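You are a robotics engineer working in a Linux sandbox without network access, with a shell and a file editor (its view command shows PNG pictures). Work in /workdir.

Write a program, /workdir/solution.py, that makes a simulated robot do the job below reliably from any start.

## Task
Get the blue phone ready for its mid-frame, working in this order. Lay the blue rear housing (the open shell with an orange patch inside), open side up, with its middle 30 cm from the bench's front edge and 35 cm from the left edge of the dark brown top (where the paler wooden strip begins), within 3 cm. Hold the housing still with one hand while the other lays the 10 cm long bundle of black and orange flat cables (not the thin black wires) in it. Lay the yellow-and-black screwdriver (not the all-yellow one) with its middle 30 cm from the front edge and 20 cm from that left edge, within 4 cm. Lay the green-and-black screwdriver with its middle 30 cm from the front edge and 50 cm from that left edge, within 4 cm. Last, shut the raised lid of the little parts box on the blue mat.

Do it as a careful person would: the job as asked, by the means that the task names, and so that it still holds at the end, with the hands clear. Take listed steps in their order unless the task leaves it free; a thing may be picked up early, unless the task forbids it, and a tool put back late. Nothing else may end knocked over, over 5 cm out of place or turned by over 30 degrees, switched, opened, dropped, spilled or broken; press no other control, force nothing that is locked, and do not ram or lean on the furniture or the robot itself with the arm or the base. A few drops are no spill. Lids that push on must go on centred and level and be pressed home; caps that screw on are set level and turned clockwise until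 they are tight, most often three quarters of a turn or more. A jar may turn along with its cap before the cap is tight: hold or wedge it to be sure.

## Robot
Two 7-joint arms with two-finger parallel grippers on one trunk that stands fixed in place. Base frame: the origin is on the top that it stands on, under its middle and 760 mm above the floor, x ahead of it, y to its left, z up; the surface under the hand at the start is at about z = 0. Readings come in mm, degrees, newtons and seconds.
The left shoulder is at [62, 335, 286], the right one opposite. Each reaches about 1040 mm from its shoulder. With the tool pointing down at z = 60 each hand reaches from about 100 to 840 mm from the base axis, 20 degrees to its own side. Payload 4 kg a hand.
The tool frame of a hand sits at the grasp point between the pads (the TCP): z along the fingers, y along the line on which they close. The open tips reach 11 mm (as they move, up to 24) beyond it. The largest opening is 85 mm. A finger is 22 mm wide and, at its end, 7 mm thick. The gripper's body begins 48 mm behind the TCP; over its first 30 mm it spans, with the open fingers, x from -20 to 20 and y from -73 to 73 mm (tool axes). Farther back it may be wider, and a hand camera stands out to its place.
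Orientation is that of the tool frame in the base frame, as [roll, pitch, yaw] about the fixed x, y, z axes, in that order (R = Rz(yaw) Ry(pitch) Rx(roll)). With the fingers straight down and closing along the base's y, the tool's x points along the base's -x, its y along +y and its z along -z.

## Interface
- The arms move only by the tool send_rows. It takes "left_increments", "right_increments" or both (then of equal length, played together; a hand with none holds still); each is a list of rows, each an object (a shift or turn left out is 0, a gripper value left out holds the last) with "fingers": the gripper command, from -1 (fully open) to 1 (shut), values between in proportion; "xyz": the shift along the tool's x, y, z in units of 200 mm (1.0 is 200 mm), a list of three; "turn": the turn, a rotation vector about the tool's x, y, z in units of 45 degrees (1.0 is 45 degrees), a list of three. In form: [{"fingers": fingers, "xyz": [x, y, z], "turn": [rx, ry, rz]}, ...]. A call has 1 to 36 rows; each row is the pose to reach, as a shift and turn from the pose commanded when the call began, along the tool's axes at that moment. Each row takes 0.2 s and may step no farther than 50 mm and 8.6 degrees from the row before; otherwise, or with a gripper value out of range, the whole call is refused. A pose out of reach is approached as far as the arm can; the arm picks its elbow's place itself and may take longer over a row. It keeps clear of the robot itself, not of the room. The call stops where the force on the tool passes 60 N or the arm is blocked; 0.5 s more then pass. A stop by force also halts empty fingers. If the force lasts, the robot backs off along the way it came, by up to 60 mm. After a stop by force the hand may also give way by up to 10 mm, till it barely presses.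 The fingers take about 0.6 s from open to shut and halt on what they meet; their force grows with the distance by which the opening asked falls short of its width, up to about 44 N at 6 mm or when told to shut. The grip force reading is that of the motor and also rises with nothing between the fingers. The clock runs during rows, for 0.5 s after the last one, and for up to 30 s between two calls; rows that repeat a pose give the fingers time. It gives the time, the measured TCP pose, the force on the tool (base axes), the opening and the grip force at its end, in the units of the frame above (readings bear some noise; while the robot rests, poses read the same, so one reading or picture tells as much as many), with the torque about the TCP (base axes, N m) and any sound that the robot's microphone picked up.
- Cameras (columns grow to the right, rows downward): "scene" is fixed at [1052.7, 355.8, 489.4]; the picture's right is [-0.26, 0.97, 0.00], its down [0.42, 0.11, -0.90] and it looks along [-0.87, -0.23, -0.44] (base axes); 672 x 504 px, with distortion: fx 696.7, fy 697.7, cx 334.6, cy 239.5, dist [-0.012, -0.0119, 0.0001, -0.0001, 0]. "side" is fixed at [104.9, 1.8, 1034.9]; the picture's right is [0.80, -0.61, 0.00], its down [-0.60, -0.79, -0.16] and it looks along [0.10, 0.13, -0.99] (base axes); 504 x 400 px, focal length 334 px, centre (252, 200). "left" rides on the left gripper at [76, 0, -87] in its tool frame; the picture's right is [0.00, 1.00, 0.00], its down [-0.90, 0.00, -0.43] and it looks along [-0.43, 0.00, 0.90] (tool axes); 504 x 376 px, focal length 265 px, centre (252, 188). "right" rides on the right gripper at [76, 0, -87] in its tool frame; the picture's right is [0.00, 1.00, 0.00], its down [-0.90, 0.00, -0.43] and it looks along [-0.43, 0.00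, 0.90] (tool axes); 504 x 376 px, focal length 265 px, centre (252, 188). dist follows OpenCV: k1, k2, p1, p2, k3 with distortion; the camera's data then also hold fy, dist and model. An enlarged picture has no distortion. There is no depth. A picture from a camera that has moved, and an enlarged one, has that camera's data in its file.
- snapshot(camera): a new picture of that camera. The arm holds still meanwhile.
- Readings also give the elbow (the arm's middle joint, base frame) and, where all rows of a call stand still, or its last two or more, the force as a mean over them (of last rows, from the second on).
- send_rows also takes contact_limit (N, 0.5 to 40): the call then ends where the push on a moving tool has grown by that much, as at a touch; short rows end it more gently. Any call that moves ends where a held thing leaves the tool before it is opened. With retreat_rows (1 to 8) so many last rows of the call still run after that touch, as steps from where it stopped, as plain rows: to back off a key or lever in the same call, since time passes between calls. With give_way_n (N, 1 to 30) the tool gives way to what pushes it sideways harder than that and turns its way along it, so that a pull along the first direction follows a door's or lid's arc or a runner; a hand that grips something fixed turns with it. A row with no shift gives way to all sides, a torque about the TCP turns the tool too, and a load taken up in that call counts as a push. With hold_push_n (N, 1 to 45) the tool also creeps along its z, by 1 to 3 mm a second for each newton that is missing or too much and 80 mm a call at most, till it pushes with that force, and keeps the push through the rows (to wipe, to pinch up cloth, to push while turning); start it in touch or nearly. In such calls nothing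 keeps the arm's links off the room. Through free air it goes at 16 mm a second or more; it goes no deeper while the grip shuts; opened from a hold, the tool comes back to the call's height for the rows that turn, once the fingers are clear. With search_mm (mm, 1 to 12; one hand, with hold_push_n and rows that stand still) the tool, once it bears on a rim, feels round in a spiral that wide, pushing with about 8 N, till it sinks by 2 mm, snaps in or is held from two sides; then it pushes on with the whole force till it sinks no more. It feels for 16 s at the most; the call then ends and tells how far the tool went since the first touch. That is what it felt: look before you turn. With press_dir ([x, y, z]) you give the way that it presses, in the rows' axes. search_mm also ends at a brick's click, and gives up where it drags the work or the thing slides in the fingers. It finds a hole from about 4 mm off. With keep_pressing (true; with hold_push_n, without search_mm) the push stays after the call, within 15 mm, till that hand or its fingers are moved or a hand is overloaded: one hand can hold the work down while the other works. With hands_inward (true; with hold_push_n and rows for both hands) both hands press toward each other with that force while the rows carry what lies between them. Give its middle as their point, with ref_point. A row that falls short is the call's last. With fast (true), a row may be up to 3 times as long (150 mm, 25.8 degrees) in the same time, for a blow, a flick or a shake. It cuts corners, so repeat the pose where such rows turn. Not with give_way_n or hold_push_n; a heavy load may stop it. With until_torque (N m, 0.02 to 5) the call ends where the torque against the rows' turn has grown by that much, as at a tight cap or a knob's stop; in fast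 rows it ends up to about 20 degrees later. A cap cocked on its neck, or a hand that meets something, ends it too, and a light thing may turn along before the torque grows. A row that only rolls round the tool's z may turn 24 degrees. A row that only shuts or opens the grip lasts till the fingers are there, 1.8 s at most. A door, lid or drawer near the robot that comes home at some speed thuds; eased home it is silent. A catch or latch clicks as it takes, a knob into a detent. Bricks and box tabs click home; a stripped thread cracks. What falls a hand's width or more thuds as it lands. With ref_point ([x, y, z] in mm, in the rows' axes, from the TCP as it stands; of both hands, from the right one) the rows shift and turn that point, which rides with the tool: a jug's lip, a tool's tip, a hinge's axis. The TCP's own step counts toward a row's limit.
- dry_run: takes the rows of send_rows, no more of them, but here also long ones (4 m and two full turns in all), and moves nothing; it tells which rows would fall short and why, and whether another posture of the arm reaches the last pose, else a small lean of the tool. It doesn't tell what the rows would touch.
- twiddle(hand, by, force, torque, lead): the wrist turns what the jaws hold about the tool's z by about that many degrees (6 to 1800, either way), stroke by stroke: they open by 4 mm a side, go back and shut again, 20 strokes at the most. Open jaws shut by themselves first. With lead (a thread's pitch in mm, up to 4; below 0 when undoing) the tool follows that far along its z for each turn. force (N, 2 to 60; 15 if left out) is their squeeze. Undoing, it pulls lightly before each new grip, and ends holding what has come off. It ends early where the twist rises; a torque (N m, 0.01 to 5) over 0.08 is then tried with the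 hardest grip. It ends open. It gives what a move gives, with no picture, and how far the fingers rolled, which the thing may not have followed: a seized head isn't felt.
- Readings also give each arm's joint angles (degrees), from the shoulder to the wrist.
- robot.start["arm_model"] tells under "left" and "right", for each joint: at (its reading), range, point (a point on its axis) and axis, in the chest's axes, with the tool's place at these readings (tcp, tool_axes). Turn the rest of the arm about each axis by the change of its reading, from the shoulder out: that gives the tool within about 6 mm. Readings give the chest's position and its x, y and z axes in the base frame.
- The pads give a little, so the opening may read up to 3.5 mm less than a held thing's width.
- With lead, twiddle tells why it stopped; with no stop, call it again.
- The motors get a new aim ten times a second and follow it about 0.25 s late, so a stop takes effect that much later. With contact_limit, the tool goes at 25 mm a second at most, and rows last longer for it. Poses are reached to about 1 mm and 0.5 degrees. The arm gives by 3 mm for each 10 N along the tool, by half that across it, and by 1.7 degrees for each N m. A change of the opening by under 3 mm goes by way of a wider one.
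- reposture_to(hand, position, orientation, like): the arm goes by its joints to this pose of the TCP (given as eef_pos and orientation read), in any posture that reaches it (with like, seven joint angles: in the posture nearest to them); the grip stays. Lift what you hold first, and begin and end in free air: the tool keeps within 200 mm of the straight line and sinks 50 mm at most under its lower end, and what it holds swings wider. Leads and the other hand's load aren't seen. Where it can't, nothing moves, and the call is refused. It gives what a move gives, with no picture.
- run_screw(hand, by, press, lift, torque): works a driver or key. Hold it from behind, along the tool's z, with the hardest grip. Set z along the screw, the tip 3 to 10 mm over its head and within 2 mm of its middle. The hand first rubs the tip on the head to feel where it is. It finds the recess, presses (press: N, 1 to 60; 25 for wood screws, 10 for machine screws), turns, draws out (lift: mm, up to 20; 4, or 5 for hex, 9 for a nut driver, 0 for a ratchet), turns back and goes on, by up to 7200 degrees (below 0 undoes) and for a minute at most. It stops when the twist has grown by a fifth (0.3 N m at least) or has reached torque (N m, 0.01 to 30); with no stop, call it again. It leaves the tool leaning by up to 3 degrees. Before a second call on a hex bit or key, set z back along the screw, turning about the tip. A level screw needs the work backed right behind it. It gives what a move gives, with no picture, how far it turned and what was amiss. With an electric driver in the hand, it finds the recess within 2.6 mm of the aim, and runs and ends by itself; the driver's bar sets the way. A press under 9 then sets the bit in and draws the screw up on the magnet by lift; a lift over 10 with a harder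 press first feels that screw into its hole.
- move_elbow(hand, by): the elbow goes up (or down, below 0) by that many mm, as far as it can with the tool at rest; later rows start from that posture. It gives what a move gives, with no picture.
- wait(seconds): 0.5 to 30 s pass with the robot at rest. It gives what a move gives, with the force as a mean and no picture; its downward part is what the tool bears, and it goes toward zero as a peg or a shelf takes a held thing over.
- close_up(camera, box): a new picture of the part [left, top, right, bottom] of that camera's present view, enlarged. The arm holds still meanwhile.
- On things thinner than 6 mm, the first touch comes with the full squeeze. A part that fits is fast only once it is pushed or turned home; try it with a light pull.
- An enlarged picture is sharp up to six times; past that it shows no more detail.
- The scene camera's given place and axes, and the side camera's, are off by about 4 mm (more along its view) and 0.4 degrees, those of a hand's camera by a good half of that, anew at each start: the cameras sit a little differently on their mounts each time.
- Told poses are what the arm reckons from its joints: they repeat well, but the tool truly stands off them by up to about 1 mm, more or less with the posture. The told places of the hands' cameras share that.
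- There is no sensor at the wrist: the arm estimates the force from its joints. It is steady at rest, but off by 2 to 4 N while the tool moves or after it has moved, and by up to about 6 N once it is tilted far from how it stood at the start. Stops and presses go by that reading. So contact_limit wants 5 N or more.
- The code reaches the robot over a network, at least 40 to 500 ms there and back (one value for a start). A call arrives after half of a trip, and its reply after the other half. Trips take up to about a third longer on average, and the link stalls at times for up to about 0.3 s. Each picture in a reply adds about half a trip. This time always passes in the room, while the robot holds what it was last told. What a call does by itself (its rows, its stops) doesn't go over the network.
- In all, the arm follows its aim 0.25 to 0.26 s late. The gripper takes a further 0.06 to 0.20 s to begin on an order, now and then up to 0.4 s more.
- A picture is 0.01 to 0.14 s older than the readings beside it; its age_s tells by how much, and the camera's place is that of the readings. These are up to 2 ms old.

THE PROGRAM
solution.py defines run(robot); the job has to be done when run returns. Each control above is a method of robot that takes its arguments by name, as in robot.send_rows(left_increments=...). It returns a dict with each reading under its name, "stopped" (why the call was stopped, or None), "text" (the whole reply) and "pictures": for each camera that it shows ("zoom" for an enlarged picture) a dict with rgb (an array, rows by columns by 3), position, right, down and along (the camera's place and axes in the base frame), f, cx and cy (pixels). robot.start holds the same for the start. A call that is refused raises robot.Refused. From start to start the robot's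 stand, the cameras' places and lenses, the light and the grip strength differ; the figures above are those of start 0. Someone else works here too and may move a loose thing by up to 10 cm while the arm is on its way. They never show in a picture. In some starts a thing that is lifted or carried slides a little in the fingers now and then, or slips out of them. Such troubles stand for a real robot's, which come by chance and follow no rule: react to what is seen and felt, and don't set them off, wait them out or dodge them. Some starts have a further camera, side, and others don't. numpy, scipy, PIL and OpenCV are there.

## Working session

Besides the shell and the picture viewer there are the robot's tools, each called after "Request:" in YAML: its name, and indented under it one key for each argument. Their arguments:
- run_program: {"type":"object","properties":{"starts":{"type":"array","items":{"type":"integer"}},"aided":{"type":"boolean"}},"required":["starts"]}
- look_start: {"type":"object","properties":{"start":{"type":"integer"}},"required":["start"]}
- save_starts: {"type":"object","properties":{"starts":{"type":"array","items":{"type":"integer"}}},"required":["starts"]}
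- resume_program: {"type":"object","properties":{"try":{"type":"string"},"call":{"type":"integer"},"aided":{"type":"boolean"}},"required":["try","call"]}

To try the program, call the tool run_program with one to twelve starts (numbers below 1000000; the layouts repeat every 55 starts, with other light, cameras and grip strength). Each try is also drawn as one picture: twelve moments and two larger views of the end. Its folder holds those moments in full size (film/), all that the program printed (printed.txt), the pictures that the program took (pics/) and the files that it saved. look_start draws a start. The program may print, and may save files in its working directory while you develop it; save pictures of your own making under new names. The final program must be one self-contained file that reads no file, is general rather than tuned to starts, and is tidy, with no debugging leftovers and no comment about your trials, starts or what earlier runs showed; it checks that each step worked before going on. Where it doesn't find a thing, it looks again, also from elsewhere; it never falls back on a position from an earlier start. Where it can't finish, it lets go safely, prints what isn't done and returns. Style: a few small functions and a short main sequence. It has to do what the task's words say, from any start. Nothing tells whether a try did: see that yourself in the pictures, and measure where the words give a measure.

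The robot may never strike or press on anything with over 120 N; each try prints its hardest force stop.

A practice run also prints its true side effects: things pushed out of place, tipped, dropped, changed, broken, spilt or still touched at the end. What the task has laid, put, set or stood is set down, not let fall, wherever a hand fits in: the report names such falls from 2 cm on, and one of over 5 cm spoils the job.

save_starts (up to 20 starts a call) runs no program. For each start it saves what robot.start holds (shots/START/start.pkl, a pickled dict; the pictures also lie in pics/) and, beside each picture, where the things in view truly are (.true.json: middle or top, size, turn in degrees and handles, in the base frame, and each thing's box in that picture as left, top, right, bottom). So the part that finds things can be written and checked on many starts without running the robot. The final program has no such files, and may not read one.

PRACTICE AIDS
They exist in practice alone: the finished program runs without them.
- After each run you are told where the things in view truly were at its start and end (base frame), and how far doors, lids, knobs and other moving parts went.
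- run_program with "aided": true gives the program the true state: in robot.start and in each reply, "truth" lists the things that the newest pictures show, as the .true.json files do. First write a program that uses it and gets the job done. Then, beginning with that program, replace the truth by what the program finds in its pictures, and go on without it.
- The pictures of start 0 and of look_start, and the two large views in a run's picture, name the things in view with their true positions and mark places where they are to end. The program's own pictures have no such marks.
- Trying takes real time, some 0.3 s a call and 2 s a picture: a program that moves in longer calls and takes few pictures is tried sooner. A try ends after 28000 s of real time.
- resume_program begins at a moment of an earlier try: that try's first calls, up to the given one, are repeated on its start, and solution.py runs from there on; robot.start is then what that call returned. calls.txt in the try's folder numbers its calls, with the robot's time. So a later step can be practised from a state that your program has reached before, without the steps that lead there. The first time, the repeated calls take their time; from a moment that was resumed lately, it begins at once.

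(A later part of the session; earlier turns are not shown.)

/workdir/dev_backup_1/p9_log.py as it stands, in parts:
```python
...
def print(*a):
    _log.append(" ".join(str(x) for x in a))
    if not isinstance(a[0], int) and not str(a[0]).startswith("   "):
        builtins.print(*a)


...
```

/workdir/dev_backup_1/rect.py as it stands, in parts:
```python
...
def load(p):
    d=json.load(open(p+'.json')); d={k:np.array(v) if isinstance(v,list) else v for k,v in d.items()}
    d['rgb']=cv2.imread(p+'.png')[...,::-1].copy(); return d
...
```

Request:
run_program:
  starts: [110,111,112,113,114,115,116,117,118,119,120,121]

```text
start 110: the program ran to its end; ended at 400 s after 174 calls; force stops 0; side effects: none; picture: runs/022_start110/film.png
truly, at the start (base frame, mm): blue rear housing middle [326.0, 290.0, 10.0], turned 48.0 degrees; repair bench top [194.0, -183.0, 0.0], turned -90.0 degrees; flex cable bundle middle [518.0, 222.0, 12.0], turned 93.0 degrees; yellow precision screwdriver middle [371.0, 165.0, 10.0], turned -156.0 degrees; green precision screwdriver middle [375.0, 121.0, 10.0], turned -6.0 degrees; left mat lid middle [569.0, 85.0, 29.0], turned to 142.0 degrees (shut 0.0, open 142.0); green lens cloth middle [449.0, 14.0, 4.0], its own corners [[420.0, 47.0, 3.0], [428.0, -22.0, 4.0], [430.0, -27.0, 5.0], [419.0, 42.0, 4.0]], 56% lying open; right mat lid middle [519.0, -6.0, 12.0], turned to -0.0 degrees (shut 0.0, open 142.0); pink SIM tray middle [482.0, 21.0, 3.0], turned -95.0 degrees; middle mat lid middle [519.0, 39.0, 12.0], turned to -0.0 degrees (shut 0.0, open 142.0); beige rag middle [398.0, -26.0, 10.0], its own corners [[313.0, 9.0, 3.0], [349.0, -103.0, 2.0], [474.0, -55.0, 6.0], [452.0, 47.0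, 8.0]], 73% lying open; small rubber boot middle [456.0, 71.0, 3.0], turned 93.0 degrees; large camera module middle [505.0, 74.0, 4.0], turned -95.0 degrees; large ringer speaker middle [513.0, 84.0, 8.0], turned -35.0 degrees; dark grey phone middle [370.0, 34.0, 9.0], turned 13.0 degrees; long black SIM tray middle [432.0, 84.0, 3.0], turned -45.0 degrees
truly, at the end (base frame, mm): blue rear housing middle [143.0, 106.0, 4.0], turned -15.0 degrees; repair bench top [194.0, -183.0, 0.0], turned -90.0 degrees; flex cable bundle middle [143.0, 107.0, 9.0], turned -17.0 degrees; yellow precision screwdriver middle [151.0, 251.0, 8.0], turned 166.0 degrees; green precision screwdriver middle [143.0, -43.0, 8.0], turned 15.0 degrees; left mat lid middle [519.0, 84.0, 12.0], turned to -0.0 degrees (shut 0.0, open 142.0); alcohol spray bottle trigger middle [510.0, -214.0, 180.0], turned to -0.0 degrees (shut 0.0, open 20.0); black wallet middle [222.0, 605.0, 122.0], turned -86.0 degrees; opened black phone middle [368.0, 607.0, 26.0], turned 8.0 degrees; long tweezers middle [274.0, 732.0, 116.0], turned -94.0 degrees; black back cover middle [372.0, 603.0, 20.0], turned 3.0 degrees; pink and blue toothbrush middle [365.0, 508.0, 13.0], turned 3.0 degrees; small shield can middle [489.0, 496.0, 28.0], turned -48.0 degrees; yellow basket middle [252.0, 657.0, 65.0], turned -92.0 degrees; magnifying glass middle [371.0, 478.0, 6.0], turned 177.0 degrees; teal main board middle [362.0, 440.0, 12.0], turned 0.0 degrees
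truly, parts that move: left mat lid turns from 0 (shut) to 142 (open) degrees: 142 at the start, -0.1 to 142 on the way, -0 at the end; right mat lid turns from 0 (shut) to 142 (open) degrees: -0 at the start, -0 to -0 on the way, -0 at the end; middle mat lid turns from 0 (shut) to 142 (open) degrees: -0 at the start, -0 to -0 on the way, -0 at the end; alcohol spray bottle trigger turns from 0 (shut) to 20 (open) degrees: -0 at the start, -0 to -0 on the way, -0 at the end
Trouble: stopped in row 2 (right hand): the held thing left the tool; the commanded pose is now the measured one
Trouble: the fingers don't hold the green-and-black screwdriver
The job is done.

start 111: the program ran to its end; ended at 319 s after 139 calls; force stops 0; side effects: none; picture: runs/022_start111/film.png
truly, at the start (base frame, mm): blue rear housing middle [426.0, 240.0, 10.0], turned 48.0 degrees; flex cable bundle middle [618.0, 172.0, 12.0], turned 93.0 degrees; yellow precision screwdriver middle [471.0, 115.0, 10.0], turned -156.0 degrees; green precision screwdriver middle [475.0, 71.0, 10.0], turned -6.0 degrees; left mat lid middle [669.0, 35.0, 29.0], turned to 142.0 degrees (shut 0.0, open 142.0); earpiece speaker middle [617.0, 418.0, 33.0], turned -19.0 degrees; small shield can middle [599.0, 423.0, 28.0], turned -78.0 degrees; flux syringe middle [529.0, 341.0, 12.0], turned -88.0 degrees; syringe cap middle [578.0, 350.0, 12.0], turned -90.0 degrees; earpiece speaker middle [615.0, 420.0, 29.0], turned -29.0 degrees; rusty vibration motor middle [596.0, 434.0, 30.0], turned -163.0 degrees; small shield can middle [589.0, 446.0, 28.0], turned -48.0 degrees; grey toothbrush middle [548.0, 371.0, 5.0], turned 18.0 degrees; brown wick carton middle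 [535.0, 387.0, 7.0], turned 14.0 degrees; burnt flux tin middle [609.0, 329.0, 12.0], turned -90.0 degrees; small shield can middle [601.0, 449.0, 28.0], turned -24.0 degrees
truly, at the end (base frame, mm): blue rear housing middle [242.0, 60.0, 4.0], turned -15.0 degrees; repair bench top [294.0, -233.0, 0.0], turned -90.0 degrees; flex cable bundle middle [234.0, 63.0, 8.0], turned -17.0 degrees; yellow precision screwdriver middle [242.0, 206.0, 8.0], turned 165.0 degrees; green precision screwdriver middle [242.0, -89.0, 8.0], turned 15.0 degrees; left mat lid middle [619.0, 34.0, 12.0], turned to -0.0 degrees (shut 0.0, open 142.0); black wallet middle [322.0, 555.0, 122.0], turned -86.0 degrees; dark rubber block middle [353.0, 602.0, 119.0], turned -89.0 degrees; long tweezers middle [374.0, 682.0, 116.0], turned -94.0 degrees; glue carton middle [356.0, 555.0, 67.0], turned -88.0 degrees; swab carton middle [359.0, 597.0, 67.0], turned -95.0 degrees; yellow basket middle [352.0, 607.0, 65.0], turned -92.0 degrees; amber tape roll middle [328.0, 556.0, 48.0], turned -90.0 degrees; opened black phone middle [468.0, 557.0, 26.0], turned 8.0 degrees; black back cover middle [472.0, 553.0, 20.0], turned 3.0 degrees; pink and blue toothbrush middle [465.0, 458.0, 13.0], turned 3.0 degrees
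truly, parts that move: left mat lid turns from 0 (shut) to 142 (open) degrees: 142 at the start, -0.1 to 142 on the way, -0 at the end; alcohol spray bottle trigger turns from 0 (shut) to 20 (open) degrees: -0 at the start, -0 to -0 on the way, -0 at the end; middle mat lid turns from 0 (shut) to 142 (open) degrees: -0 at the start, -0 to -0 on the way, -0 at the end
The job is done.

start 112: the program ran to its end; ended at 297 s after 139 calls; force stops 0; side effects: none; picture: runs/022_start112/film.png
truly, at the start (base frame, mm): blue rear housing middle [376.0, 240.0, 10.0], turned 48.0 degrees; repair bench top [244.0, -232.0, 0.0], turned -90.0 degrees; flex cable bundle middle [568.0, 172.0, 12.0], turned 93.0 degrees; yellow precision screwdriver middle [421.0, 115.0, 10.0], turned -156.0 degrees; green precision screwdriver middle [425.0, 71.0, 10.0], turned -6.0 degrees; left mat lid middle [619.0, 35.0, 29.0], turned to 142.0 degrees (shut 0.0, open 142.0); flux syringe middle [479.0, 341.0, 12.0], turned -88.0 degrees; teal main board middle [412.0, 390.0, 12.0], turned 0.0 degrees; olive circuit board middle [403.0, 325.0, 4.0], turned 18.0 degrees; copper-shielded board middle [407.0, 368.0, 6.0], turned 10.0 degrees; brown flex board middle [480.0, 313.0, 4.0], turned 60.0 degrees; grey SIM reader board middle [488.0, 288.0, 5.0], turned -39.0 degrees; short blue charging board middle [474.0, 276.0, 4.0], turned 121.0 degrees; tiny green sensor board middle [490.0, 298.0, 3.0], turned 104.0 degrees; long blue charging board middle [499.0, 290.0, 5.0], turned 95.0 degrees; brown wick carton middle [485.0, 387.0, 7.0], turned 14.0 degrees
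truly, at the end (base frame, mm): blue rear housing middle [191.0, 60.0, 4.0], turned -15.0 degrees; repair bench top [244.0, -232.0, 0.0], turned -90.0 degrees; flex cable bundle middle [181.0, 63.0, 8.0], turned -17.0 degrees; yellow precision screwdriver middle [194.0, 203.0, 8.0], turned 164.0 degrees; green precision screwdriver middle [192.0, -91.0, 8.0], turned 15.0 degrees; left mat lid middle [569.0, 35.0, 12.0], turned to -0.0 degrees (shut 0.0, open 142.0); dark rubber block middle [303.0, 602.0, 119.0], turned -89.0 degrees; black wallet middle [272.0, 555.0, 122.0], turned -86.0 degrees; long tweezers middle [324.0, 682.0, 116.0], turned -94.0 degrees; glue carton middle [306.0, 555.0, 67.0], turned -88.0 degrees; swab carton middle [309.0, 597.0, 67.0], turned -94.0 degrees; yellow basket middle [302.0, 607.0, 65.0], turned -92.0 degrees; opened black phone middle [418.0, 557.0, 26.0], turned 9.0 degrees; black back cover middle [422.0, 553.0, 20.0], turned 3.0 degrees; pink and blue toothbrush middle [415.0, 458.0, 13.0], turned 3.0 degrees; black phone chassis middle [419.0, 659.0, 33.0], turned 7.0 degrees
truly, parts that move: left mat lid turns from 0 (shut) to 142 (open) degrees: 142 at the start, -0.1 to 142 on the way, -0 at the end; middle mat lid turns from 0 (shut) to 142 (open) degrees: -0 at the start, -0 to -0 on the way, -0 at the end
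The job is done.

start 113: the program ran to its end; ended at 294 s after 134 calls; force stops 0; side effects: none; picture: runs/022_start113/film.png
truly, at the start (base frame, mm): blue rear housing middle [326.0, 290.0, 10.0], turned 48.0 degrees; repair bench top [194.0, -183.0, 0.0], turned -90.0 degrees; flex cable bundle middle [518.0, 222.0, 12.0], turned 93.0 degrees; yellow precision screwdriver middle [371.0, 165.0, 10.0], turned -156.0 degrees; green precision screwdriver middle [375.0, 121.0, 10.0], turned -6.0 degrees; left mat lid middle [569.0, 85.0, 29.0], turned to 142.0 degrees (shut 0.0, open 142.0); small shield can middle [501.0, 499.0, 28.0], turned -24.0 degrees; small shield can middle [489.0, 496.0, 28.0], turned -48.0 degrees; white phone frame middle [526.0, 617.0, 21.0], turned 15.0 degrees; rusty vibration motor middle [496.0, 484.0, 30.0], turned -163.0 degrees; teal phone body middle [517.0, 687.0, 39.0], turned 5.0 degrees; earpiece speaker middle [517.0, 468.0, 33.0], turned -19.0 degrees; small shield can middle [499.0, 473.0, 28.0], turned -78.0 degrees; earpiece speaker middle [515.0, 470.0, 29.0], turned -29.0 degrees; dead gold phone middle [520.0, 685.0, 31.0], turned 7.0 degrees; round speaker magnet middle [502.0, 485.0, 14.0], turned -88.0 degrees
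truly, at the end (base frame, mm): blue rear housing middle [138.0, 109.0, 4.0], turned -15.0 degrees; repair bench top [194.0, -183.0, 0.0], turned -90.0 degrees; flex cable bundle middle [127.0, 113.0, 8.0], turned -23.0 degrees; yellow precision screwdriver middle [146.0, 251.0, 8.0], turned 165.0 degrees; green precision screwdriver middle [142.0, -41.0, 8.0], turned 15.0 degrees; left mat lid middle [519.0, 85.0, 12.0], turned to -0.0 degrees (shut 0.0, open 142.0); alcohol spray bottle trigger middle [510.0, -214.0, 180.0], turned to -0.0 degrees (shut 0.0, open 20.0); black wallet middle [222.0, 605.0, 122.0], turned -86.0 degrees; glue carton middle [256.0, 605.0, 67.0], turned -88.0 degrees; opened black phone middle [368.0, 607.0, 26.0], turned 8.0 degrees; swab carton middle [259.0, 647.0, 67.0], turned -95.0 degrees; black back cover middle [372.0, 603.0, 20.0], turned 3.0 degrees; pink and blue toothbrush middle [365.0, 508.0, 13.0], turned 3.0 degrees; small shield can middle [489.0, 496.0, 28.0], turned -48.0 degrees; yellow basket middle [252.0, 657.0, 65.0], turned -92.0 degrees; small shield can middle [501.0, 499.0, 28.0], turned -24.0 degrees
truly, parts that move: left mat lid turns from 0 (shut) to 142 (open) degrees: 142 at the start, -0.1 to 142 on the way, -0 at the end; alcohol spray bottle trigger turns from 0 (shut) to 20 (open) degrees: -0 at the start, -0 to -0 on the way, -0 at the end; hot plate power button slides from 0 (shut) to 2 (open) mm: -0 at the start, -0 to -0 on the way, -0 at the end; middle mat lid turns from 0 (shut) to 142 (open) degrees: -0 at the start, -0 to -0 on the way, -0 at the end
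The job is done.

start 114: the program ran to its end; ended at 291 s after 142 calls; force stops 0; side effects: none; picture: runs/022_start114/film.png
truly, at the start (base frame, mm): blue rear housing middle [426.0, 240.0, 10.0], turned 48.0 degrees; repair bench top [294.0, -232.0, 0.0], turned -90.0 degrees; flex cable bundle middle [618.0, 172.0, 12.0], turned 93.0 degrees; yellow precision screwdriver middle [471.0, 115.0, 10.0], turned -156.0 degrees; green precision screwdriver middle [475.0, 71.0, 10.0], turned -6.0 degrees; left mat lid middle [669.0, 35.0, 29.0], turned to 142.0 degrees (shut 0.0, open 142.0); teal main board middle [462.0, 390.0, 12.0], turned 0.0 degrees; flux syringe middle [529.0, 341.0, 12.0], turned -88.0 degrees; brown wick carton middle [535.0, 387.0, 7.0], turned 14.0 degrees; small shield can middle [599.0, 423.0, 28.0], turned -78.0 degrees; grey toothbrush middle [548.0, 371.0, 5.0], turned 18.0 degrees; copper-shielded board middle [457.0, 368.0, 6.0], turned 10.0 degrees; magnifying glass middle [471.0, 429.0, 6.0], turned 177.0 degrees; small shield can middle [589.0, 446.0, 28.0], turned -48.0 degrees; black backing sheet middle [504.0, 412.0, 1.0], turned 6.0 degrees; rusty vibration motor middle [596.0, 434.0, 30.0], turned -163.0 degrees
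truly, at the end (base frame, mm): blue rear housing middle [239.0, 56.0, 4.0], turned -16.0 degrees; repair bench top [294.0, -232.0, 0.0], turned -90.0 degrees; flex cable bundle middle [235.0, 58.0, 8.0], turned -19.0 degrees; yellow precision screwdriver middle [248.0, 202.0, 8.0], turned 164.0 degrees; green precision screwdriver middle [240.0, -92.0, 8.0], turned 15.0 degrees; left mat lid middle [619.0, 35.0, 12.0], turned to -0.0 degrees (shut 0.0, open 142.0); black wallet middle [322.0, 555.0, 122.0], turned -86.0 degrees; dark rubber block middle [353.0, 602.0, 119.0], turned -89.0 degrees; long tweezers middle [374.0, 682.0, 116.0], turned -94.0 degrees; glue carton middle [356.0, 555.0, 67.0], turned -88.0 degrees; swab carton middle [359.0, 597.0, 67.0], turned -94.0 degrees; yellow basket middle [352.0, 607.0, 65.0], turned -92.0 degrees; amber tape roll middle [328.0, 556.0, 48.0], turned -90.0 degrees; opened black phone middle [468.0, 557.0, 26.0], turned 9.0 degrees; black back cover middle [472.0, 553.0, 20.0], turned 3.0 degrees; blue pry tool middle [333.0, 632.0, 27.0], turned -92.0 degrees
truly, parts that move: left mat lid turns from 0 (shut) to 142 (open) degrees: 142 at the start, -0.1 to 142 on the way, -0 at the end; middle mat lid turns from 0 (shut) to 142 (open) degrees: -0 at the start, -0 to -0 on the way, -0 at the end
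The job is done.

start 115: the program ran to its end; ended at 407 s after 179 calls; force stops 0; side effects: none; picture: runs/022_start115/film.png
truly, at the start (base frame, mm): blue rear housing middle [376.0, 240.0, 10.0], turned 48.0 degrees; repair bench top [244.0, -233.0, 0.0], turned -90.0 degrees; flex cable bundle middle [568.0, 172.0, 12.0], turned 93.0 degrees; yellow precision screwdriver middle [421.0, 115.0, 10.0], turned -156.0 degrees; green precision screwdriver middle [425.0, 71.0, 10.0], turned -6.0 degrees; left mat lid middle [619.0, 35.0, 29.0], turned to 142.0 degrees (shut 0.0, open 142.0); earpiece speaker middle [567.0, 418.0, 33.0], turned -19.0 degrees; small shield can middle [549.0, 423.0, 28.0], turned -78.0 degrees; rusty vibration motor middle [546.0, 434.0, 30.0], turned -163.0 degrees; earpiece speaker middle [565.0, 420.0, 29.0], turned -29.0 degrees; small shield can middle [539.0, 446.0, 28.0], turned -48.0 degrees; small shield can middle [551.0, 449.0, 28.0], turned -24.0 degrees; beige rag middle [448.0, -76.0, 10.0], its own corners [[363.0, -41.0, 3.0], [399.0, -153.0, 2.0], [524.0, -105.0, 6.0], [502.0, -3.0, 8.0]], 73% lying open; alcohol spray bottle trigger middle [560.0, -264.0, 180.0], turned to -0.0 degrees (shut 0.0, open 20.0); dark grey phone middle [420.0, -16.0, 9.0], turned 13.0 degrees; round speaker magnet middle [552.0, 435.0, 14.0], turned -88.0 degrees
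truly, at the end (base frame, mm): blue rear housing middle [190.0, 62.0, 4.0], turned -15.0 degrees; repair bench top [244.0, -233.0, 0.0], turned -90.0 degrees; flex cable bundle middle [187.0, 62.0, 9.0], turned 157.0 degrees; yellow precision screwdriver middle [196.0, 204.0, 8.0], turned 165.0 degrees; green precision screwdriver middle [191.0, -88.0, 8.0], turned 15.0 degrees; left mat lid middle [569.0, 34.0, 12.0], turned to -0.0 degrees (shut 0.0, open 142.0); dark rubber block middle [303.0, 602.0, 119.0], turned -89.0 degrees; black wallet middle [272.0, 555.0, 122.0], turned -86.0 degrees; long tweezers middle [324.0, 682.0, 116.0], turned -94.0 degrees; glue carton middle [306.0, 555.0, 67.0], turned -88.0 degrees; swab carton middle [309.0, 597.0, 67.0], turned -95.0 degrees; yellow basket middle [302.0, 607.0, 65.0], turned -92.0 degrees; amber tape roll middle [278.0, 556.0, 48.0], turned -90.0 degrees; opened black phone middle [418.0, 557.0, 26.0], turned 8.0 degrees; black back cover middle [422.0, 553.0, 20.0], turned 3.0 degrees; pink and blue toothbrush middle [415.0, 458.0, 13.0], turned 3.0 degrees
truly, parts that move: left mat lid turns from 0 (shut) to 142 (open) degrees: 142 at the start, -0.1 to 142 on the way, -0 at the end; alcohol spray bottle trigger turns from 0 (shut) to 20 (open) degrees: -0 at the start, -0 to -0 on the way, -0 at the end; middle mat lid turns from 0 (shut) to 142 (open) degrees: -0 at the start, -0 to -0 on the way, -0 at the end
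Trouble: stopped in row 14 (left hand): the held thing left the tool; the commanded pose is now the measured one
The job is done.

start 116: the program ran to its end; ended at 305 s after 137 calls; force stops 0; side effects: none; picture: runs/022_start116/film.png
truly, at the start (base frame, mm): blue rear housing middle [326.0, 290.0, 10.0], turned 48.0 degrees; repair bench top [194.0, -183.0, 0.0], turned -90.0 degrees; flex cable bundle middle [518.0, 222.0, 12.0], turned 93.0 degrees; yellow precision screwdriver middle [371.0, 165.0, 10.0], turned -156.0 degrees; green precision screwdriver middle [375.0, 121.0, 10.0], turned -6.0 degrees; left mat lid middle [569.0, 85.0, 29.0], turned to 142.0 degrees (shut 0.0, open 142.0); small shield can middle [501.0, 499.0, 28.0], turned -24.0 degrees; small shield can middle [489.0, 496.0, 28.0], turned -48.0 degrees; rusty vibration motor middle [496.0, 484.0, 30.0], turned -163.0 degrees; earpiece speaker middle [517.0, 468.0, 33.0], turned -19.0 degrees; earpiece speaker middle [515.0, 470.0, 29.0], turned -29.0 degrees; small shield can middle [499.0, 473.0, 28.0], turned -78.0 degrees; white phone frame middle [526.0, 617.0, 21.0], turned 15.0 degrees; round speaker magnet middle [502.0, 485.0, 14.0], turned -88.0 degrees; teal phone body middle [517.0, 687.0, 39.0], turned 5.0 degrees; solder wire spool middle [525.0, 430.0, 14.0], turned -138.0 degrees
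truly, at the end (base frame, mm): blue rear housing middle [142.0, 107.0, 4.0], turned -16.0 degrees; repair bench top [194.0, -183.0, 0.0], turned -90.0 degrees; flex cable bundle middle [132.0, 112.0, 8.0], turned -18.0 degrees; yellow precision screwdriver middle [150.0, 253.0, 8.0], turned 165.0 degrees; green precision screwdriver middle [142.0, -43.0, 8.0], turned 15.0 degrees; left mat lid middle [519.0, 84.0, 12.0], turned to -0.0 degrees (shut 0.0, open 142.0); alcohol spray bottle trigger middle [510.0, -214.0, 180.0], turned to -0.0 degrees (shut 0.0, open 20.0); black wallet middle [222.0, 605.0, 122.0], turned -86.0 degrees; dark rubber block middle [253.0, 652.0, 119.0], turned -89.0 degrees; glue carton middle [256.0, 605.0, 67.0], turned -88.0 degrees; opened black phone middle [368.0, 607.0, 26.0], turned 8.0 degrees; long tweezers middle [274.0, 732.0, 116.0], turned -94.0 degrees; swab carton middle [259.0, 647.0, 67.0], turned -95.0 degrees; black back cover middle [372.0, 603.0, 20.0], turned 3.0 degrees; pink and blue toothbrush middle [365.0, 508.0, 13.0], turned 3.0 degrees; yellow basket middle [252.0, 657.0, 65.0], turned -92.0 degrees
truly, parts that move: left mat lid turns from 0 (shut) to 142 (open) degrees: 142 at the start, -0.1 to 142 on the way, -0 at the end; alcohol spray bottle trigger turns from 0 (shut) to 20 (open) degrees: -0 at the start, -0 to -0 on the way, -0 at the end; hot plate power button slides from 0 (shut) to 2 (open) mm: -0 at the start, -0 to -0 on the way, -0 at the end; middle mat lid turns from 0 (shut) to 142 (open) degrees: -0 at the start, -0 to -0 on the way, -0 at the end
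The job is done.

start 117: the program ran to its end; ended at 354 s after 166 calls; force stops 0; side effects: none; picture: runs/022_start117/film.png
truly, at the start (base frame, mm): blue rear housing middle [426.0, 240.0, 10.0], turned 48.0 degrees; repair bench top [294.0, -233.0, 0.0], turned -90.0 degrees; flex cable bundle middle [618.0, 172.0, 12.0], turned 93.0 degrees; yellow precision screwdriver middle [471.0, 115.0, 10.0], turned -156.0 degrees; green precision screwdriver middle [475.0, 71.0, 10.0], turned -6.0 degrees; left mat lid middle [669.0, 35.0, 29.0], turned to 142.0 degrees (shut 0.0, open 142.0); olive circuit board middle [454.0, 325.0, 4.0], turned 18.0 degrees; flux syringe middle [529.0, 341.0, 12.0], turned -88.0 degrees; copper-shielded board middle [457.0, 368.0, 6.0], turned 10.0 degrees; short blue charging board middle [524.0, 276.0, 4.0], turned 121.0 degrees; dark blue circuit board middle [421.0, 364.0, 4.0], turned 49.0 degrees; brown flex board middle [530.0, 312.0, 4.0], turned 60.0 degrees; grey SIM reader board middle [538.0, 288.0, 5.0], turned -39.0 degrees; black and silver mid-frame middle [500.0, 219.0, 5.0], turned -26.0 degrees; teal main board middle [462.0, 390.0, 12.0], turned 0.0 degrees; tiny green sensor board middle [540.0, 298.0, 3.0], turned 104.0 degrees
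truly, at the end (base frame, mm): blue rear housing middle [240.0, 59.0, 4.0], turned -15.0 degrees; repair bench top [294.0, -233.0, 0.0], turned -90.0 degrees; flex cable bundle middle [231.0, 61.0, 9.0], turned 159.0 degrees; yellow precision screwdriver middle [248.0, 205.0, 8.0], turned 165.0 degrees; green precision screwdriver middle [240.0, -90.0, 8.0], turned 15.0 degrees; left mat lid middle [619.0, 35.0, 12.0], turned to -0.0 degrees (shut 0.0, open 142.0); black wallet middle [322.0, 555.0, 122.0], turned -86.0 degrees; glue carton middle [356.0, 555.0, 67.0], turned -88.0 degrees; yellow basket middle [352.0, 607.0, 65.0], turned -92.0 degrees; amber tape roll middle [328.0, 556.0, 48.0], turned -90.0 degrees; opened black phone middle [468.0, 557.0, 26.0], turned 8.0 degrees; black back cover middle [472.0, 553.0, 20.0], turned 3.0 degrees; pink and blue toothbrush middle [465.0, 458.0, 13.0], turned 3.0 degrees; black phone chassis middle [469.0, 658.0, 33.0], turned 7.0 degrees; gutted phone frame middle [473.0, 650.0, 27.0], turned 9.0 degrees; silver phone frame middle [473.0, 644.0, 21.0], turned 9.0 degrees
truly, parts that move: left mat lid turns from 0 (shut) to 142 (open) degrees: 142 at the start, -0.1 to 142 on the way, -0 at the end; middle mat lid turns from 0 (shut) to 142 (open) degrees: -0 at the start, -0 to -0 on the way, -0 at the end
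Trouble: stopped in row 9 (left hand): the held thing left the tool; the commanded pose is now the measured one
The job is done.

start 118: the program ran to its end; ended at 334 s after 136 calls; force stops 0; side effects: none; picture: runs/022_start118/film.png
truly, at the start (base frame, mm): blue rear housing middle [376.0, 240.0, 10.0], turned 48.0 degrees; repair bench top [244.0, -233.0, 0.0], turned -90.0 degrees; flex cable bundle middle [568.0, 172.0, 12.0], turned 93.0 degrees; yellow precision screwdriver middle [421.0, 115.0, 10.0], turned -156.0 degrees; green precision screwdriver middle [425.0, 71.0, 10.0], turned -6.0 degrees; left mat lid middle [619.0, 35.0, 29.0], turned to 142.0 degrees (shut 0.0, open 142.0); beige rag middle [448.0, -76.0, 10.0], its own corners [[363.0, -41.0, 3.0], [399.0, -153.0, 2.0], [524.0, -105.0, 6.0], [502.0, -3.0, 8.0]], 73% lying open; dark grey phone middle [420.0, -16.0, 9.0], turned 13.0 degrees; green lens cloth middle [499.0, -36.0, 4.0], its own corners [[470.0, -3.0, 3.0], [478.0, -72.0, 4.0], [480.0, -77.0, 5.0], [469.0, -8.0, 4.0]], 56% lying open; small shield can middle [539.0, 446.0, 28.0], turned -48.0 degrees; rusty vibration motor middle [546.0, 434.0, 30.0], turned -163.0 degrees; small shield can middle [551.0, 449.0, 28.0], turned -24.0 degrees; earpiece speaker middle [567.0, 418.0, 33.0], turned -19.0 degrees; small shield can middle [549.0, 423.0, 28.0], turned -78.0 degrees; earpiece speaker middle [565.0, 420.0, 29.0], turned -29.0 degrees; pink SIM tray middle [532.0, -29.0, 3.0], turned -95.0 degrees
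truly, at the end (base frame, mm): blue rear housing middle [189.0, 61.0, 4.0], turned -16.0 degrees; repair bench top [244.0, -233.0, 0.0], turned -90.0 degrees; flex cable bundle middle [184.0, 63.0, 8.0], turned -18.0 degrees; yellow precision screwdriver middle [192.0, 206.0, 8.0], turned 165.0 degrees; green precision screwdriver middle [194.0, -89.0, 8.0], turned 15.0 degrees; left mat lid middle [569.0, 35.0, 12.0], turned to -0.0 degrees (shut 0.0, open 142.0); dark rubber block middle [303.0, 602.0, 119.0], turned -89.0 degrees; black wallet middle [272.0, 555.0, 122.0], turned -86.0 degrees; long tweezers middle [324.0, 682.0, 116.0], turned -94.0 degrees; glue carton middle [306.0, 555.0, 67.0], turned -88.0 degrees; swab carton middle [309.0, 597.0, 67.0], turned -95.0 degrees; yellow basket middle [302.0, 607.0, 65.0], turned -92.0 degrees; opened black phone middle [418.0, 557.0, 26.0], turned 8.0 degrees; black back cover middle [422.0, 553.0, 20.0], turned 3.0 degrees; pink and blue toothbrush middle [415.0, 458.0, 13.0], turned 3.0 degrees; alcohol spray bottle trigger middle [560.0, -264.0, 180.0], turned to -0.0 degrees (shut 0.0, open 20.0)
truly, parts that move: left mat lid turns from 0 (shut) to 142 (open) degrees: 142 at the start, -0.1 to 142 on the way, -0 at the end; alcohol spray bottle trigger turns from 0 (shut) to 20 (open) degrees: -0 at the start, -0 to -0 on the way, -0 at the end; right mat lid turns from 0 (shut) to 142 (open) degrees: -0 at the start, -0 to -0 on the way, -0 at the end; middle mat lid turns from 0 (shut) to 142 (open) degrees: -0 at the start, -0 to -0 on the way, -0 at the end
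The job is done.

start 119: the program ran to its end; ended at 293 s after 133 calls; force stops 0; side effects: none; picture: runs/022_start119/film.png
truly, at the start (base frame, mm): blue rear housing middle [326.0, 290.0, 10.0], turned 48.0 degrees; repair bench top [194.0, -183.0, 0.0], turned -90.0 degrees; flex cable bundle middle [518.0, 222.0, 12.0], turned 93.0 degrees; yellow precision screwdriver middle [371.0, 165.0, 10.0], turned -156.0 degrees; green precision screwdriver middle [375.0, 121.0, 10.0], turned -6.0 degrees; left mat lid middle [569.0, 85.0, 29.0], turned to 142.0 degrees (shut 0.0, open 142.0); alcohol spray bottle trigger middle [510.0, -214.0, 180.0], turned to -0.0 degrees (shut 0.0, open 20.0); right mat lid middle [519.0, -6.0, 12.0], turned to -0.0 degrees (shut 0.0, open 142.0); beige rag middle [398.0, -26.0, 10.0], its own corners [[313.0, 9.0, 3.0], [349.0, -103.0, 2.0], [474.0, -55.0, 6.0], [452.0, 47.0, 8.0]], 73% lying open; green lens cloth middle [449.0, 14.0, 4.0], its own corners [[420.0, 47.0, 3.0], [428.0, -22.0, 4.0], [430.0, -27.0, 5.0], [419.0, 42.0, 4.0]], 56% lying open; pink SIM tray middle [482.0, 21.0, 3.0], turned -95.0 degrees; middle mat lid middle [519.0, 39.0, 12.0], turned to -0.0 degrees (shut 0.0, open 142.0); dark grey phone middle [370.0, 34.0, 9.0], turned 13.0 degrees; large camera module middle [505.0, 74.0, 4.0], turned -95.0 degrees; large ringer speaker middle [513.0, 84.0, 8.0], turned -35.0 degrees; large camera module middle [519.0, 74.0, 4.0], turned -87.0 degrees
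truly, at the end (base frame, mm): blue rear housing middle [136.0, 106.0, 4.0], turned -14.0 degrees; repair bench top [194.0, -183.0, 0.0], turned -90.0 degrees; flex cable bundle middle [128.0, 108.0, 8.0], turned -22.0 degrees; yellow precision screwdriver middle [140.0, 251.0, 8.0], turned 165.0 degrees; green precision screwdriver middle [139.0, -43.0, 8.0], turned 15.0 degrees; left mat lid middle [519.0, 85.0, 12.0], turned to -0.0 degrees (shut 0.0, open 142.0); alcohol spray bottle trigger middle [510.0, -214.0, 180.0], turned to -0.0 degrees (shut 0.0, open 20.0); black wallet middle [222.0, 605.0, 122.0], turned -86.0 degrees; dark rubber block middle [253.0, 652.0, 119.0], turned -89.0 degrees; glue carton middle [256.0, 605.0, 67.0], turned -88.0 degrees; opened black phone middle [368.0, 607.0, 26.0], turned 8.0 degrees; long tweezers middle [274.0, 732.0, 116.0], turned -94.0 degrees; swab carton middle [259.0, 647.0, 67.0], turned -95.0 degrees; black back cover middle [372.0, 603.0, 20.0], turned 3.0 degrees; pink and blue toothbrush middle [365.0, 508.0, 13.0], turned 3.0 degrees; yellow basket middle [252.0, 657.0, 65.0], turned -92.0 degrees
truly, parts that move: left mat lid turns from 0 (shut) to 142 (open) degrees: 142 at the start, -0.1 to 142 on the way, -0 at the end; alcohol spray bottle trigger turns from 0 (shut) to 20 (open) degrees: -0 at the start, -0 to -0 on the way, -0 at the end; right mat lid turns from 0 (shut) to 142 (open) degrees: -0 at the start, -0 to -0 on the way, -0 at the end; middle mat lid turns from 0 (shut) to 142 (open) degrees: -0 at the start, -0 to -0 on the way, -0 at the end
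The job is done.

start 120: the program ran to its end; ended at 315 s after 136 calls; force stops 0; side effects: none; picture: runs/022_start120/film.png
truly, at the start (base frame, mm): blue rear housing middle [426.0, 240.0, 10.0], turned 48.0 degrees; repair bench top [294.0, -233.0, 0.0], turned -90.0 degrees; flex cable bundle middle [618.0, 172.0, 12.0], turned 93.0 degrees; yellow precision screwdriver middle [471.0, 115.0, 10.0], turned -156.0 degrees; green precision screwdriver middle [475.0, 71.0, 10.0], turned -6.0 degrees; left mat lid middle [669.0, 35.0, 29.0], turned to 142.0 degrees (shut 0.0, open 142.0); olive circuit board middle [454.0, 325.0, 4.0], turned 18.0 degrees; short blue charging board middle [524.0, 276.0, 4.0], turned 121.0 degrees; beige rag middle [498.0, -76.0, 10.0], its own corners [[413.0, -41.0, 3.0], [449.0, -153.0, 2.0], [574.0, -105.0, 6.0], [552.0, -3.0, 8.0]], 73% lying open; black and silver mid-frame middle [500.0, 219.0, 5.0], turned -26.0 degrees; flux syringe middle [529.0, 341.0, 12.0], turned -88.0 degrees; grey SIM reader board middle [538.0, 288.0, 5.0], turned -39.0 degrees; brown flex board middle [530.0, 312.0, 4.0], turned 60.0 degrees; green antenna board middle [535.0, 262.0, 3.0], turned 6.0 degrees; tiny green sensor board middle [540.0, 298.0, 3.0], turned 104.0 degrees; long blue charging board middle [549.0, 289.0, 5.0], turned 95.0 degrees
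truly, at the end (base frame, mm): blue rear housing middle [240.0, 60.0, 4.0], turned -14.0 degrees; repair bench top [294.0, -233.0, 0.0], turned -90.0 degrees; flex cable bundle middle [237.0, 61.0, 8.0], turned -20.0 degrees; yellow precision screwdriver middle [244.0, 204.0, 8.0], turned 165.0 degrees; green precision screwdriver middle [241.0, -90.0, 8.0], turned 15.0 degrees; left mat lid middle [619.0, 35.0, 12.0], turned to -0.0 degrees (shut 0.0, open 142.0); black wallet middle [322.0, 555.0, 122.0], turned -86.0 degrees; glue carton middle [356.0, 555.0, 67.0], turned -88.0 degrees; yellow basket middle [352.0, 607.0, 65.0], turned -92.0 degrees; amber tape roll middle [328.0, 556.0, 48.0], turned -90.0 degrees; opened black phone middle [468.0, 557.0, 26.0], turned 8.0 degrees; black back cover middle [472.0, 553.0, 20.0], turned 3.0 degrees; pink and blue toothbrush middle [465.0, 458.0, 13.0], turned 3.0 degrees; red opened phone middle [285.0, -280.0, 4.0], turned -90.0 degrees; yellow chip holder middle [361.0, 399.0, 4.0], turned 96.0 degrees; card reader board middle [429.0, 404.0, 4.0], turned 20.0 degrees
truly, parts that move: left mat lid turns from 0 (shut) to 142 (open) degrees: 142 at the start, -0.1 to 142 on the way, -0 at the end; right mat lid turns from 0 (shut) to 142 (open) degrees: -0 at the start, -0 to -0 on the way, -0 at the end; hot plate power button slides from 0 (shut) to 2 (open) mm: -0 at the start, -0 to -0 on the way, -0 at the end; middle mat lid turns from 0 (shut) to 142 (open) degrees: -0 at the start, -0 to -0 on the way, -0 at the end
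The job is done.

start 121: the program ran to its end; ended at 297 s after 140 calls; force stops 0; side effects: none; picture: runs/022_start121/film.png
truly, at the start (base frame, mm): blue rear housing middle [376.0, 240.0, 10.0], turned 48.0 degrees; repair bench top [244.0, -233.0, 0.0], turned -90.0 degrees; flex cable bundle middle [568.0, 172.0, 12.0], turned 93.0 degrees; yellow precision screwdriver middle [421.0, 115.0, 10.0], turned -156.0 degrees; green precision screwdriver middle [425.0, 71.0, 10.0], turned -6.0 degrees; left mat lid middle [619.0, 35.0, 29.0], turned to 142.0 degrees (shut 0.0, open 142.0); beige rag middle [448.0, -76.0, 10.0], its own corners [[363.0, -41.0, 3.0], [399.0, -153.0, 2.0], [524.0, -105.0, 6.0], [502.0, -3.0, 8.0]], 73% lying open; dark grey phone middle [420.0, -16.0, 9.0], turned 13.0 degrees; green lens cloth middle [499.0, -36.0, 4.0], its own corners [[470.0, -3.0, 3.0], [478.0, -72.0, 4.0], [480.0, -77.0, 5.0], [469.0, -8.0, 4.0]], 56% lying open; alcohol spray bottle trigger middle [560.0, -264.0, 180.0], turned to -0.0 degrees (shut 0.0, open 20.0); pink SIM tray middle [532.0, -29.0, 3.0], turned -95.0 degrees; right mat lid middle [569.0, -56.0, 12.0], turned to -0.0 degrees (shut 0.0, open 142.0); long black SIM tray middle [482.0, 34.0, 3.0], turned -45.0 degrees; middle mat lid middle [569.0, -11.0, 12.0], turned to -0.0 degrees (shut 0.0, open 142.0); black sensor piece middle [460.0, 48.0, 3.0], turned 36.0 degrees; thin grey flex strip middle [420.0, 50.0, 3.0], turned -16.0 degrees
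truly, at the end (base frame, mm): blue rear housing middle [192.0, 59.0, 4.0], turned -14.0 degrees; repair bench top [244.0, -233.0, 0.0], turned -90.0 degrees; flex cable bundle middle [184.0, 60.0, 8.0], turned -22.0 degrees; yellow precision screwdriver middle [193.0, 205.0, 8.0], turned 165.0 degrees; green precision screwdriver middle [191.0, -88.0, 8.0], turned 15.0 degrees; left mat lid middle [569.0, 34.0, 12.0], turned to -0.0 degrees (shut 0.0, open 142.0); dark rubber block middle [303.0, 602.0, 119.0], turned -89.0 degrees; black wallet middle [272.0, 555.0, 122.0], turned -86.0 degrees; long tweezers middle [324.0, 682.0, 116.0], turned -94.0 degrees; glue carton middle [306.0, 555.0, 67.0], turned -88.0 degrees; swab carton middle [309.0, 597.0, 67.0], turned -95.0 degrees; yellow basket middle [302.0, 607.0, 65.0], turned -92.0 degrees; amber tape roll middle [278.0, 556.0, 48.0], turned -90.0 degrees; opened black phone middle [418.0, 557.0, 26.0], turned 8.0 degrees; black back cover middle [422.0, 553.0, 20.0], turned 3.0 degrees; pink and blue toothbrush middle [415.0, 458.0, 13.0], turned 3.0 degrees
truly, parts that move: left mat lid turns from 0 (shut) to 142 (open) degrees: 142 at the start, -0.1 to 142 on the way, -0 at the end; alcohol spray bottle trigger turns from 0 (shut) to 20 (open) degrees: -0 at the start, -0 to -0 on the way, -0 at the end; right mat lid turns from 0 (shut) to 142 (open) degrees: -0 at the start, -0 to -0 on the way, -0 at the end; middle mat lid turns from 0 (shut) to 142 (open) degrees: -0 at the start, -0 to -0 on the way, -0 at the end
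The job is done.
```

View /workdir/runs/022_start110/film.png

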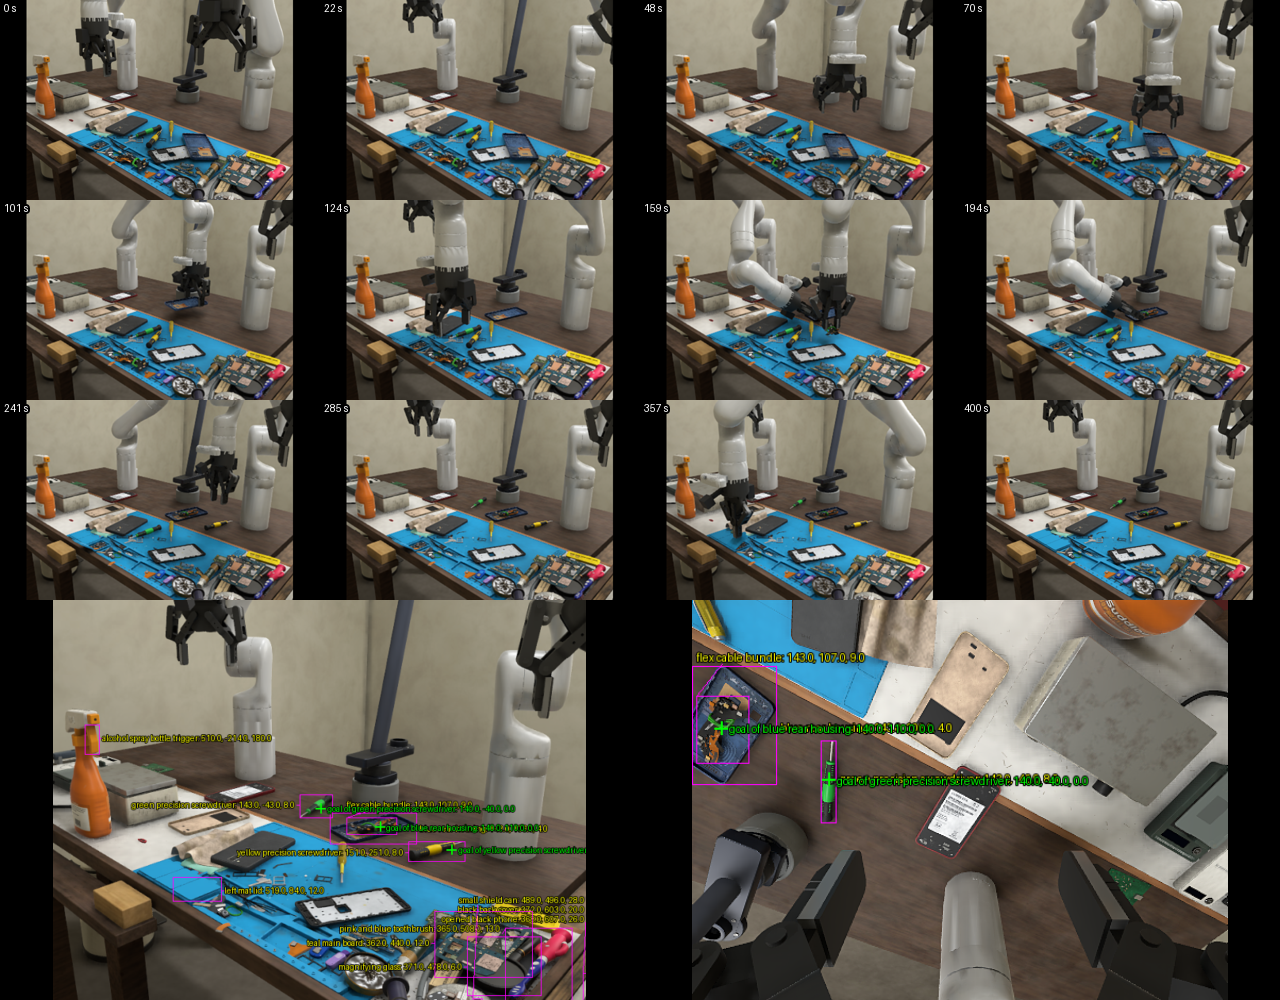

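View /workdir/runs/022_start115/film.png

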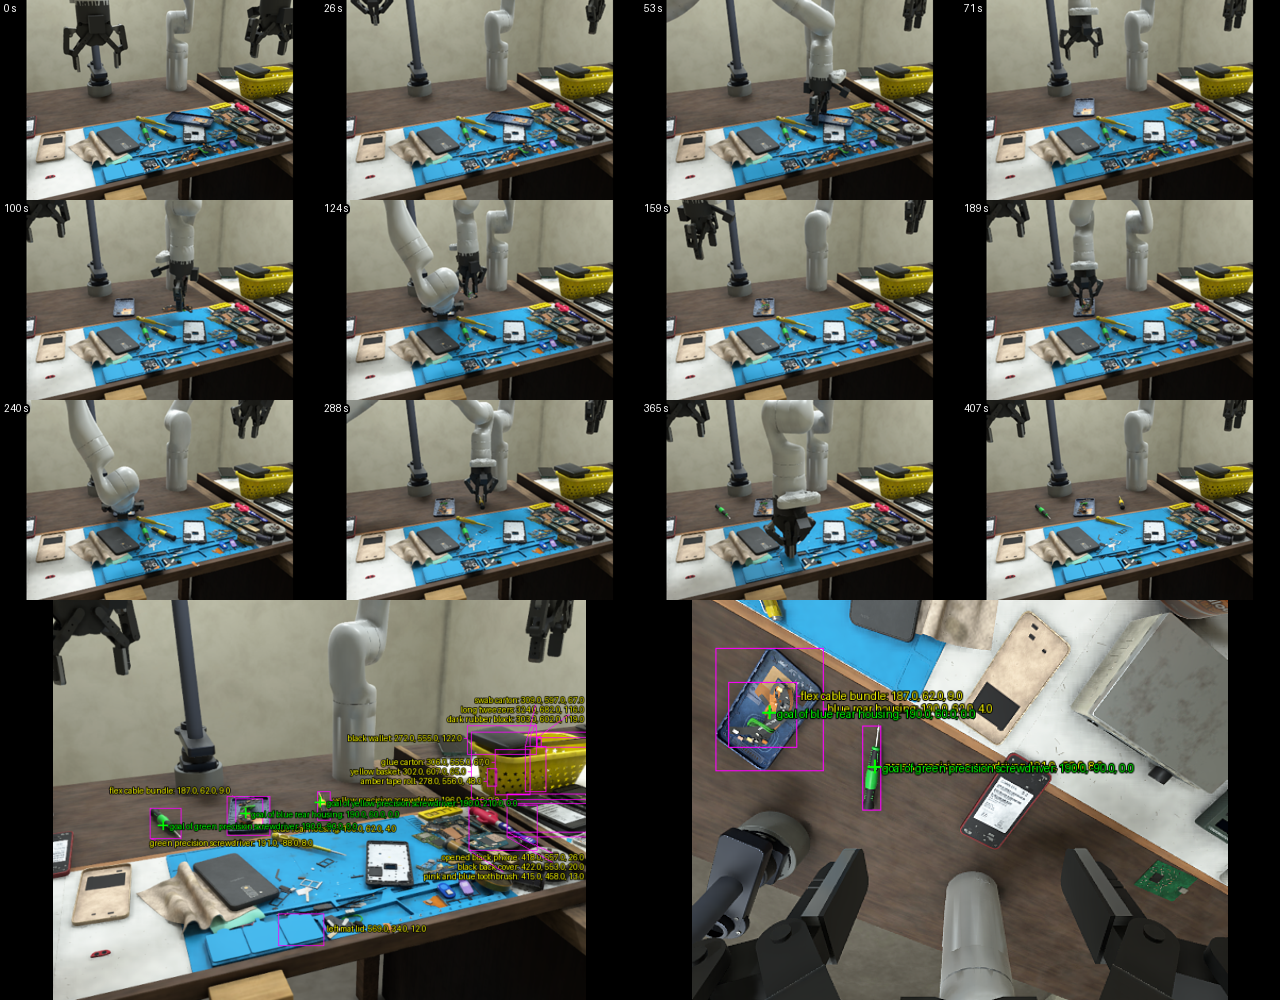

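View /workdir/runs/022_start117/film.png

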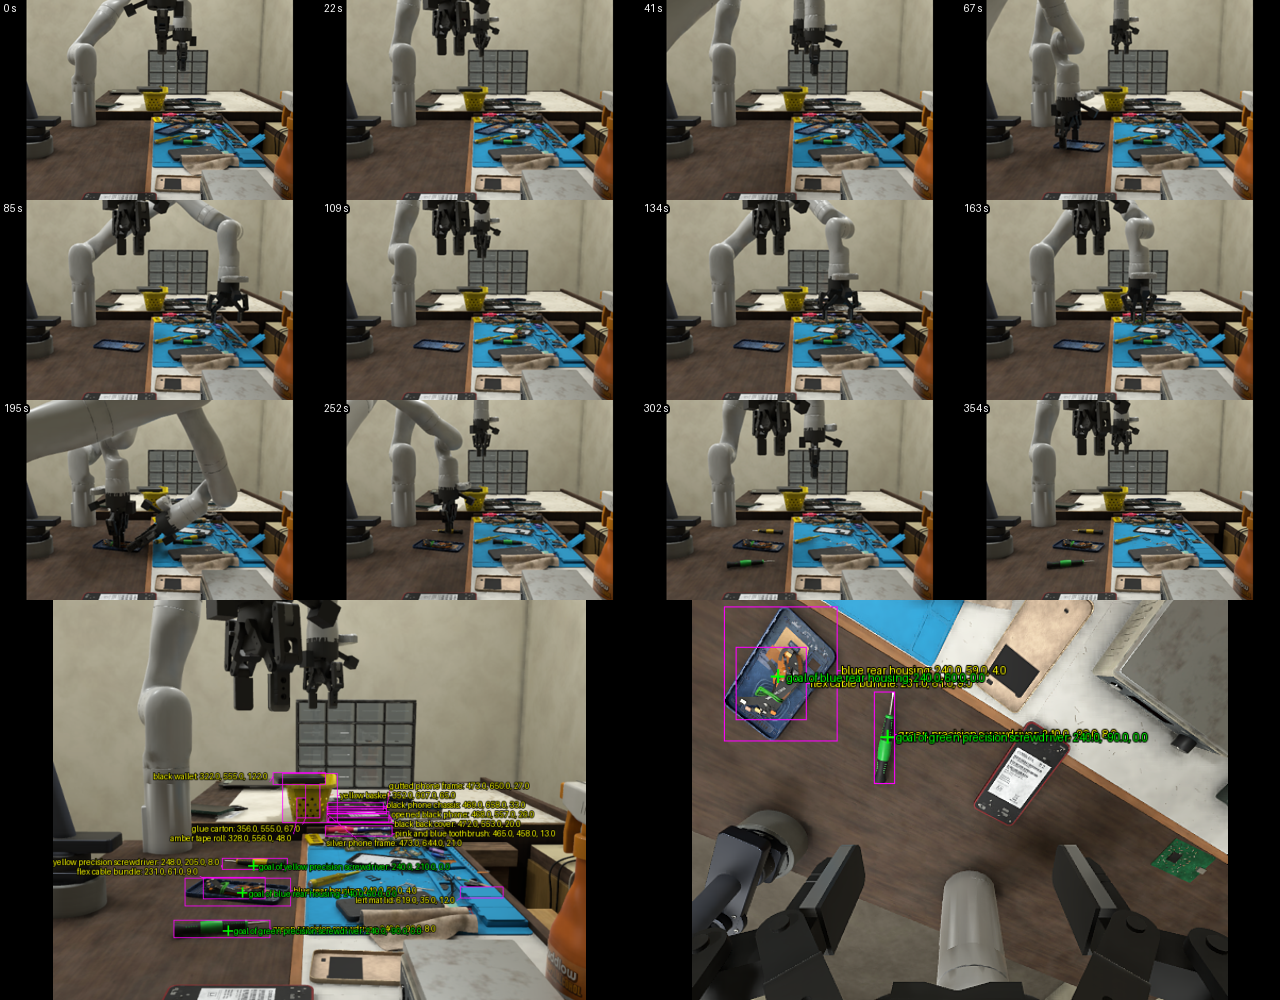

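```bash
cd /workdir && python3 - <<'E'
import glob,json,cv2,numpy as np
hold=[];end=[]
for d in sorted(glob.glob('runs/022_start*')):
    fs=sorted(glob.glob(d+'/pics/*_right.png'))
    J=[json.load(open(f[:-4]+'.json')) for f in fs]
    last=fs[-1]
    im=cv2.imread(last)[20:290,40:470]; cv2.putText(im,d[-3:],(5,22),0,.7,(0,255,255),2); end.append(im)
cv2.imwrite('v/ends.png',np.vstack([np.hstack(end[i:i+3]) for i in range(0,12,3)]))
d='runs/022_start110'
print([ (f[-13:-4], np.round(json.load(open(f[:-4]+'.json'))['position']).astype(int).tolist()) for f in sorted(glob.glob(d+'/pics/*_right.png'))][12:])
E
```

```text
[('111_right', [229, 106, 286]), ('113_right', [496, 191, 316]), ('116_right', [452, 204, 197]), ('119_right', [452, 201, 146]), ('132_right', [228, 107, 286]), ('134_right', [496, 190, 317]), ('136_right', [436, 117, 197]), ('140_right', [436, 115, 146]), ('156_right', [228, 106, 286]), ('158_right', [224, -46, 257]), ('160_right', [197, -27, 196]), ('164_right', [196, -29, 147]), ('176_right', [229, 108, 286]), ('207_right', [228, 107, 286])]
```

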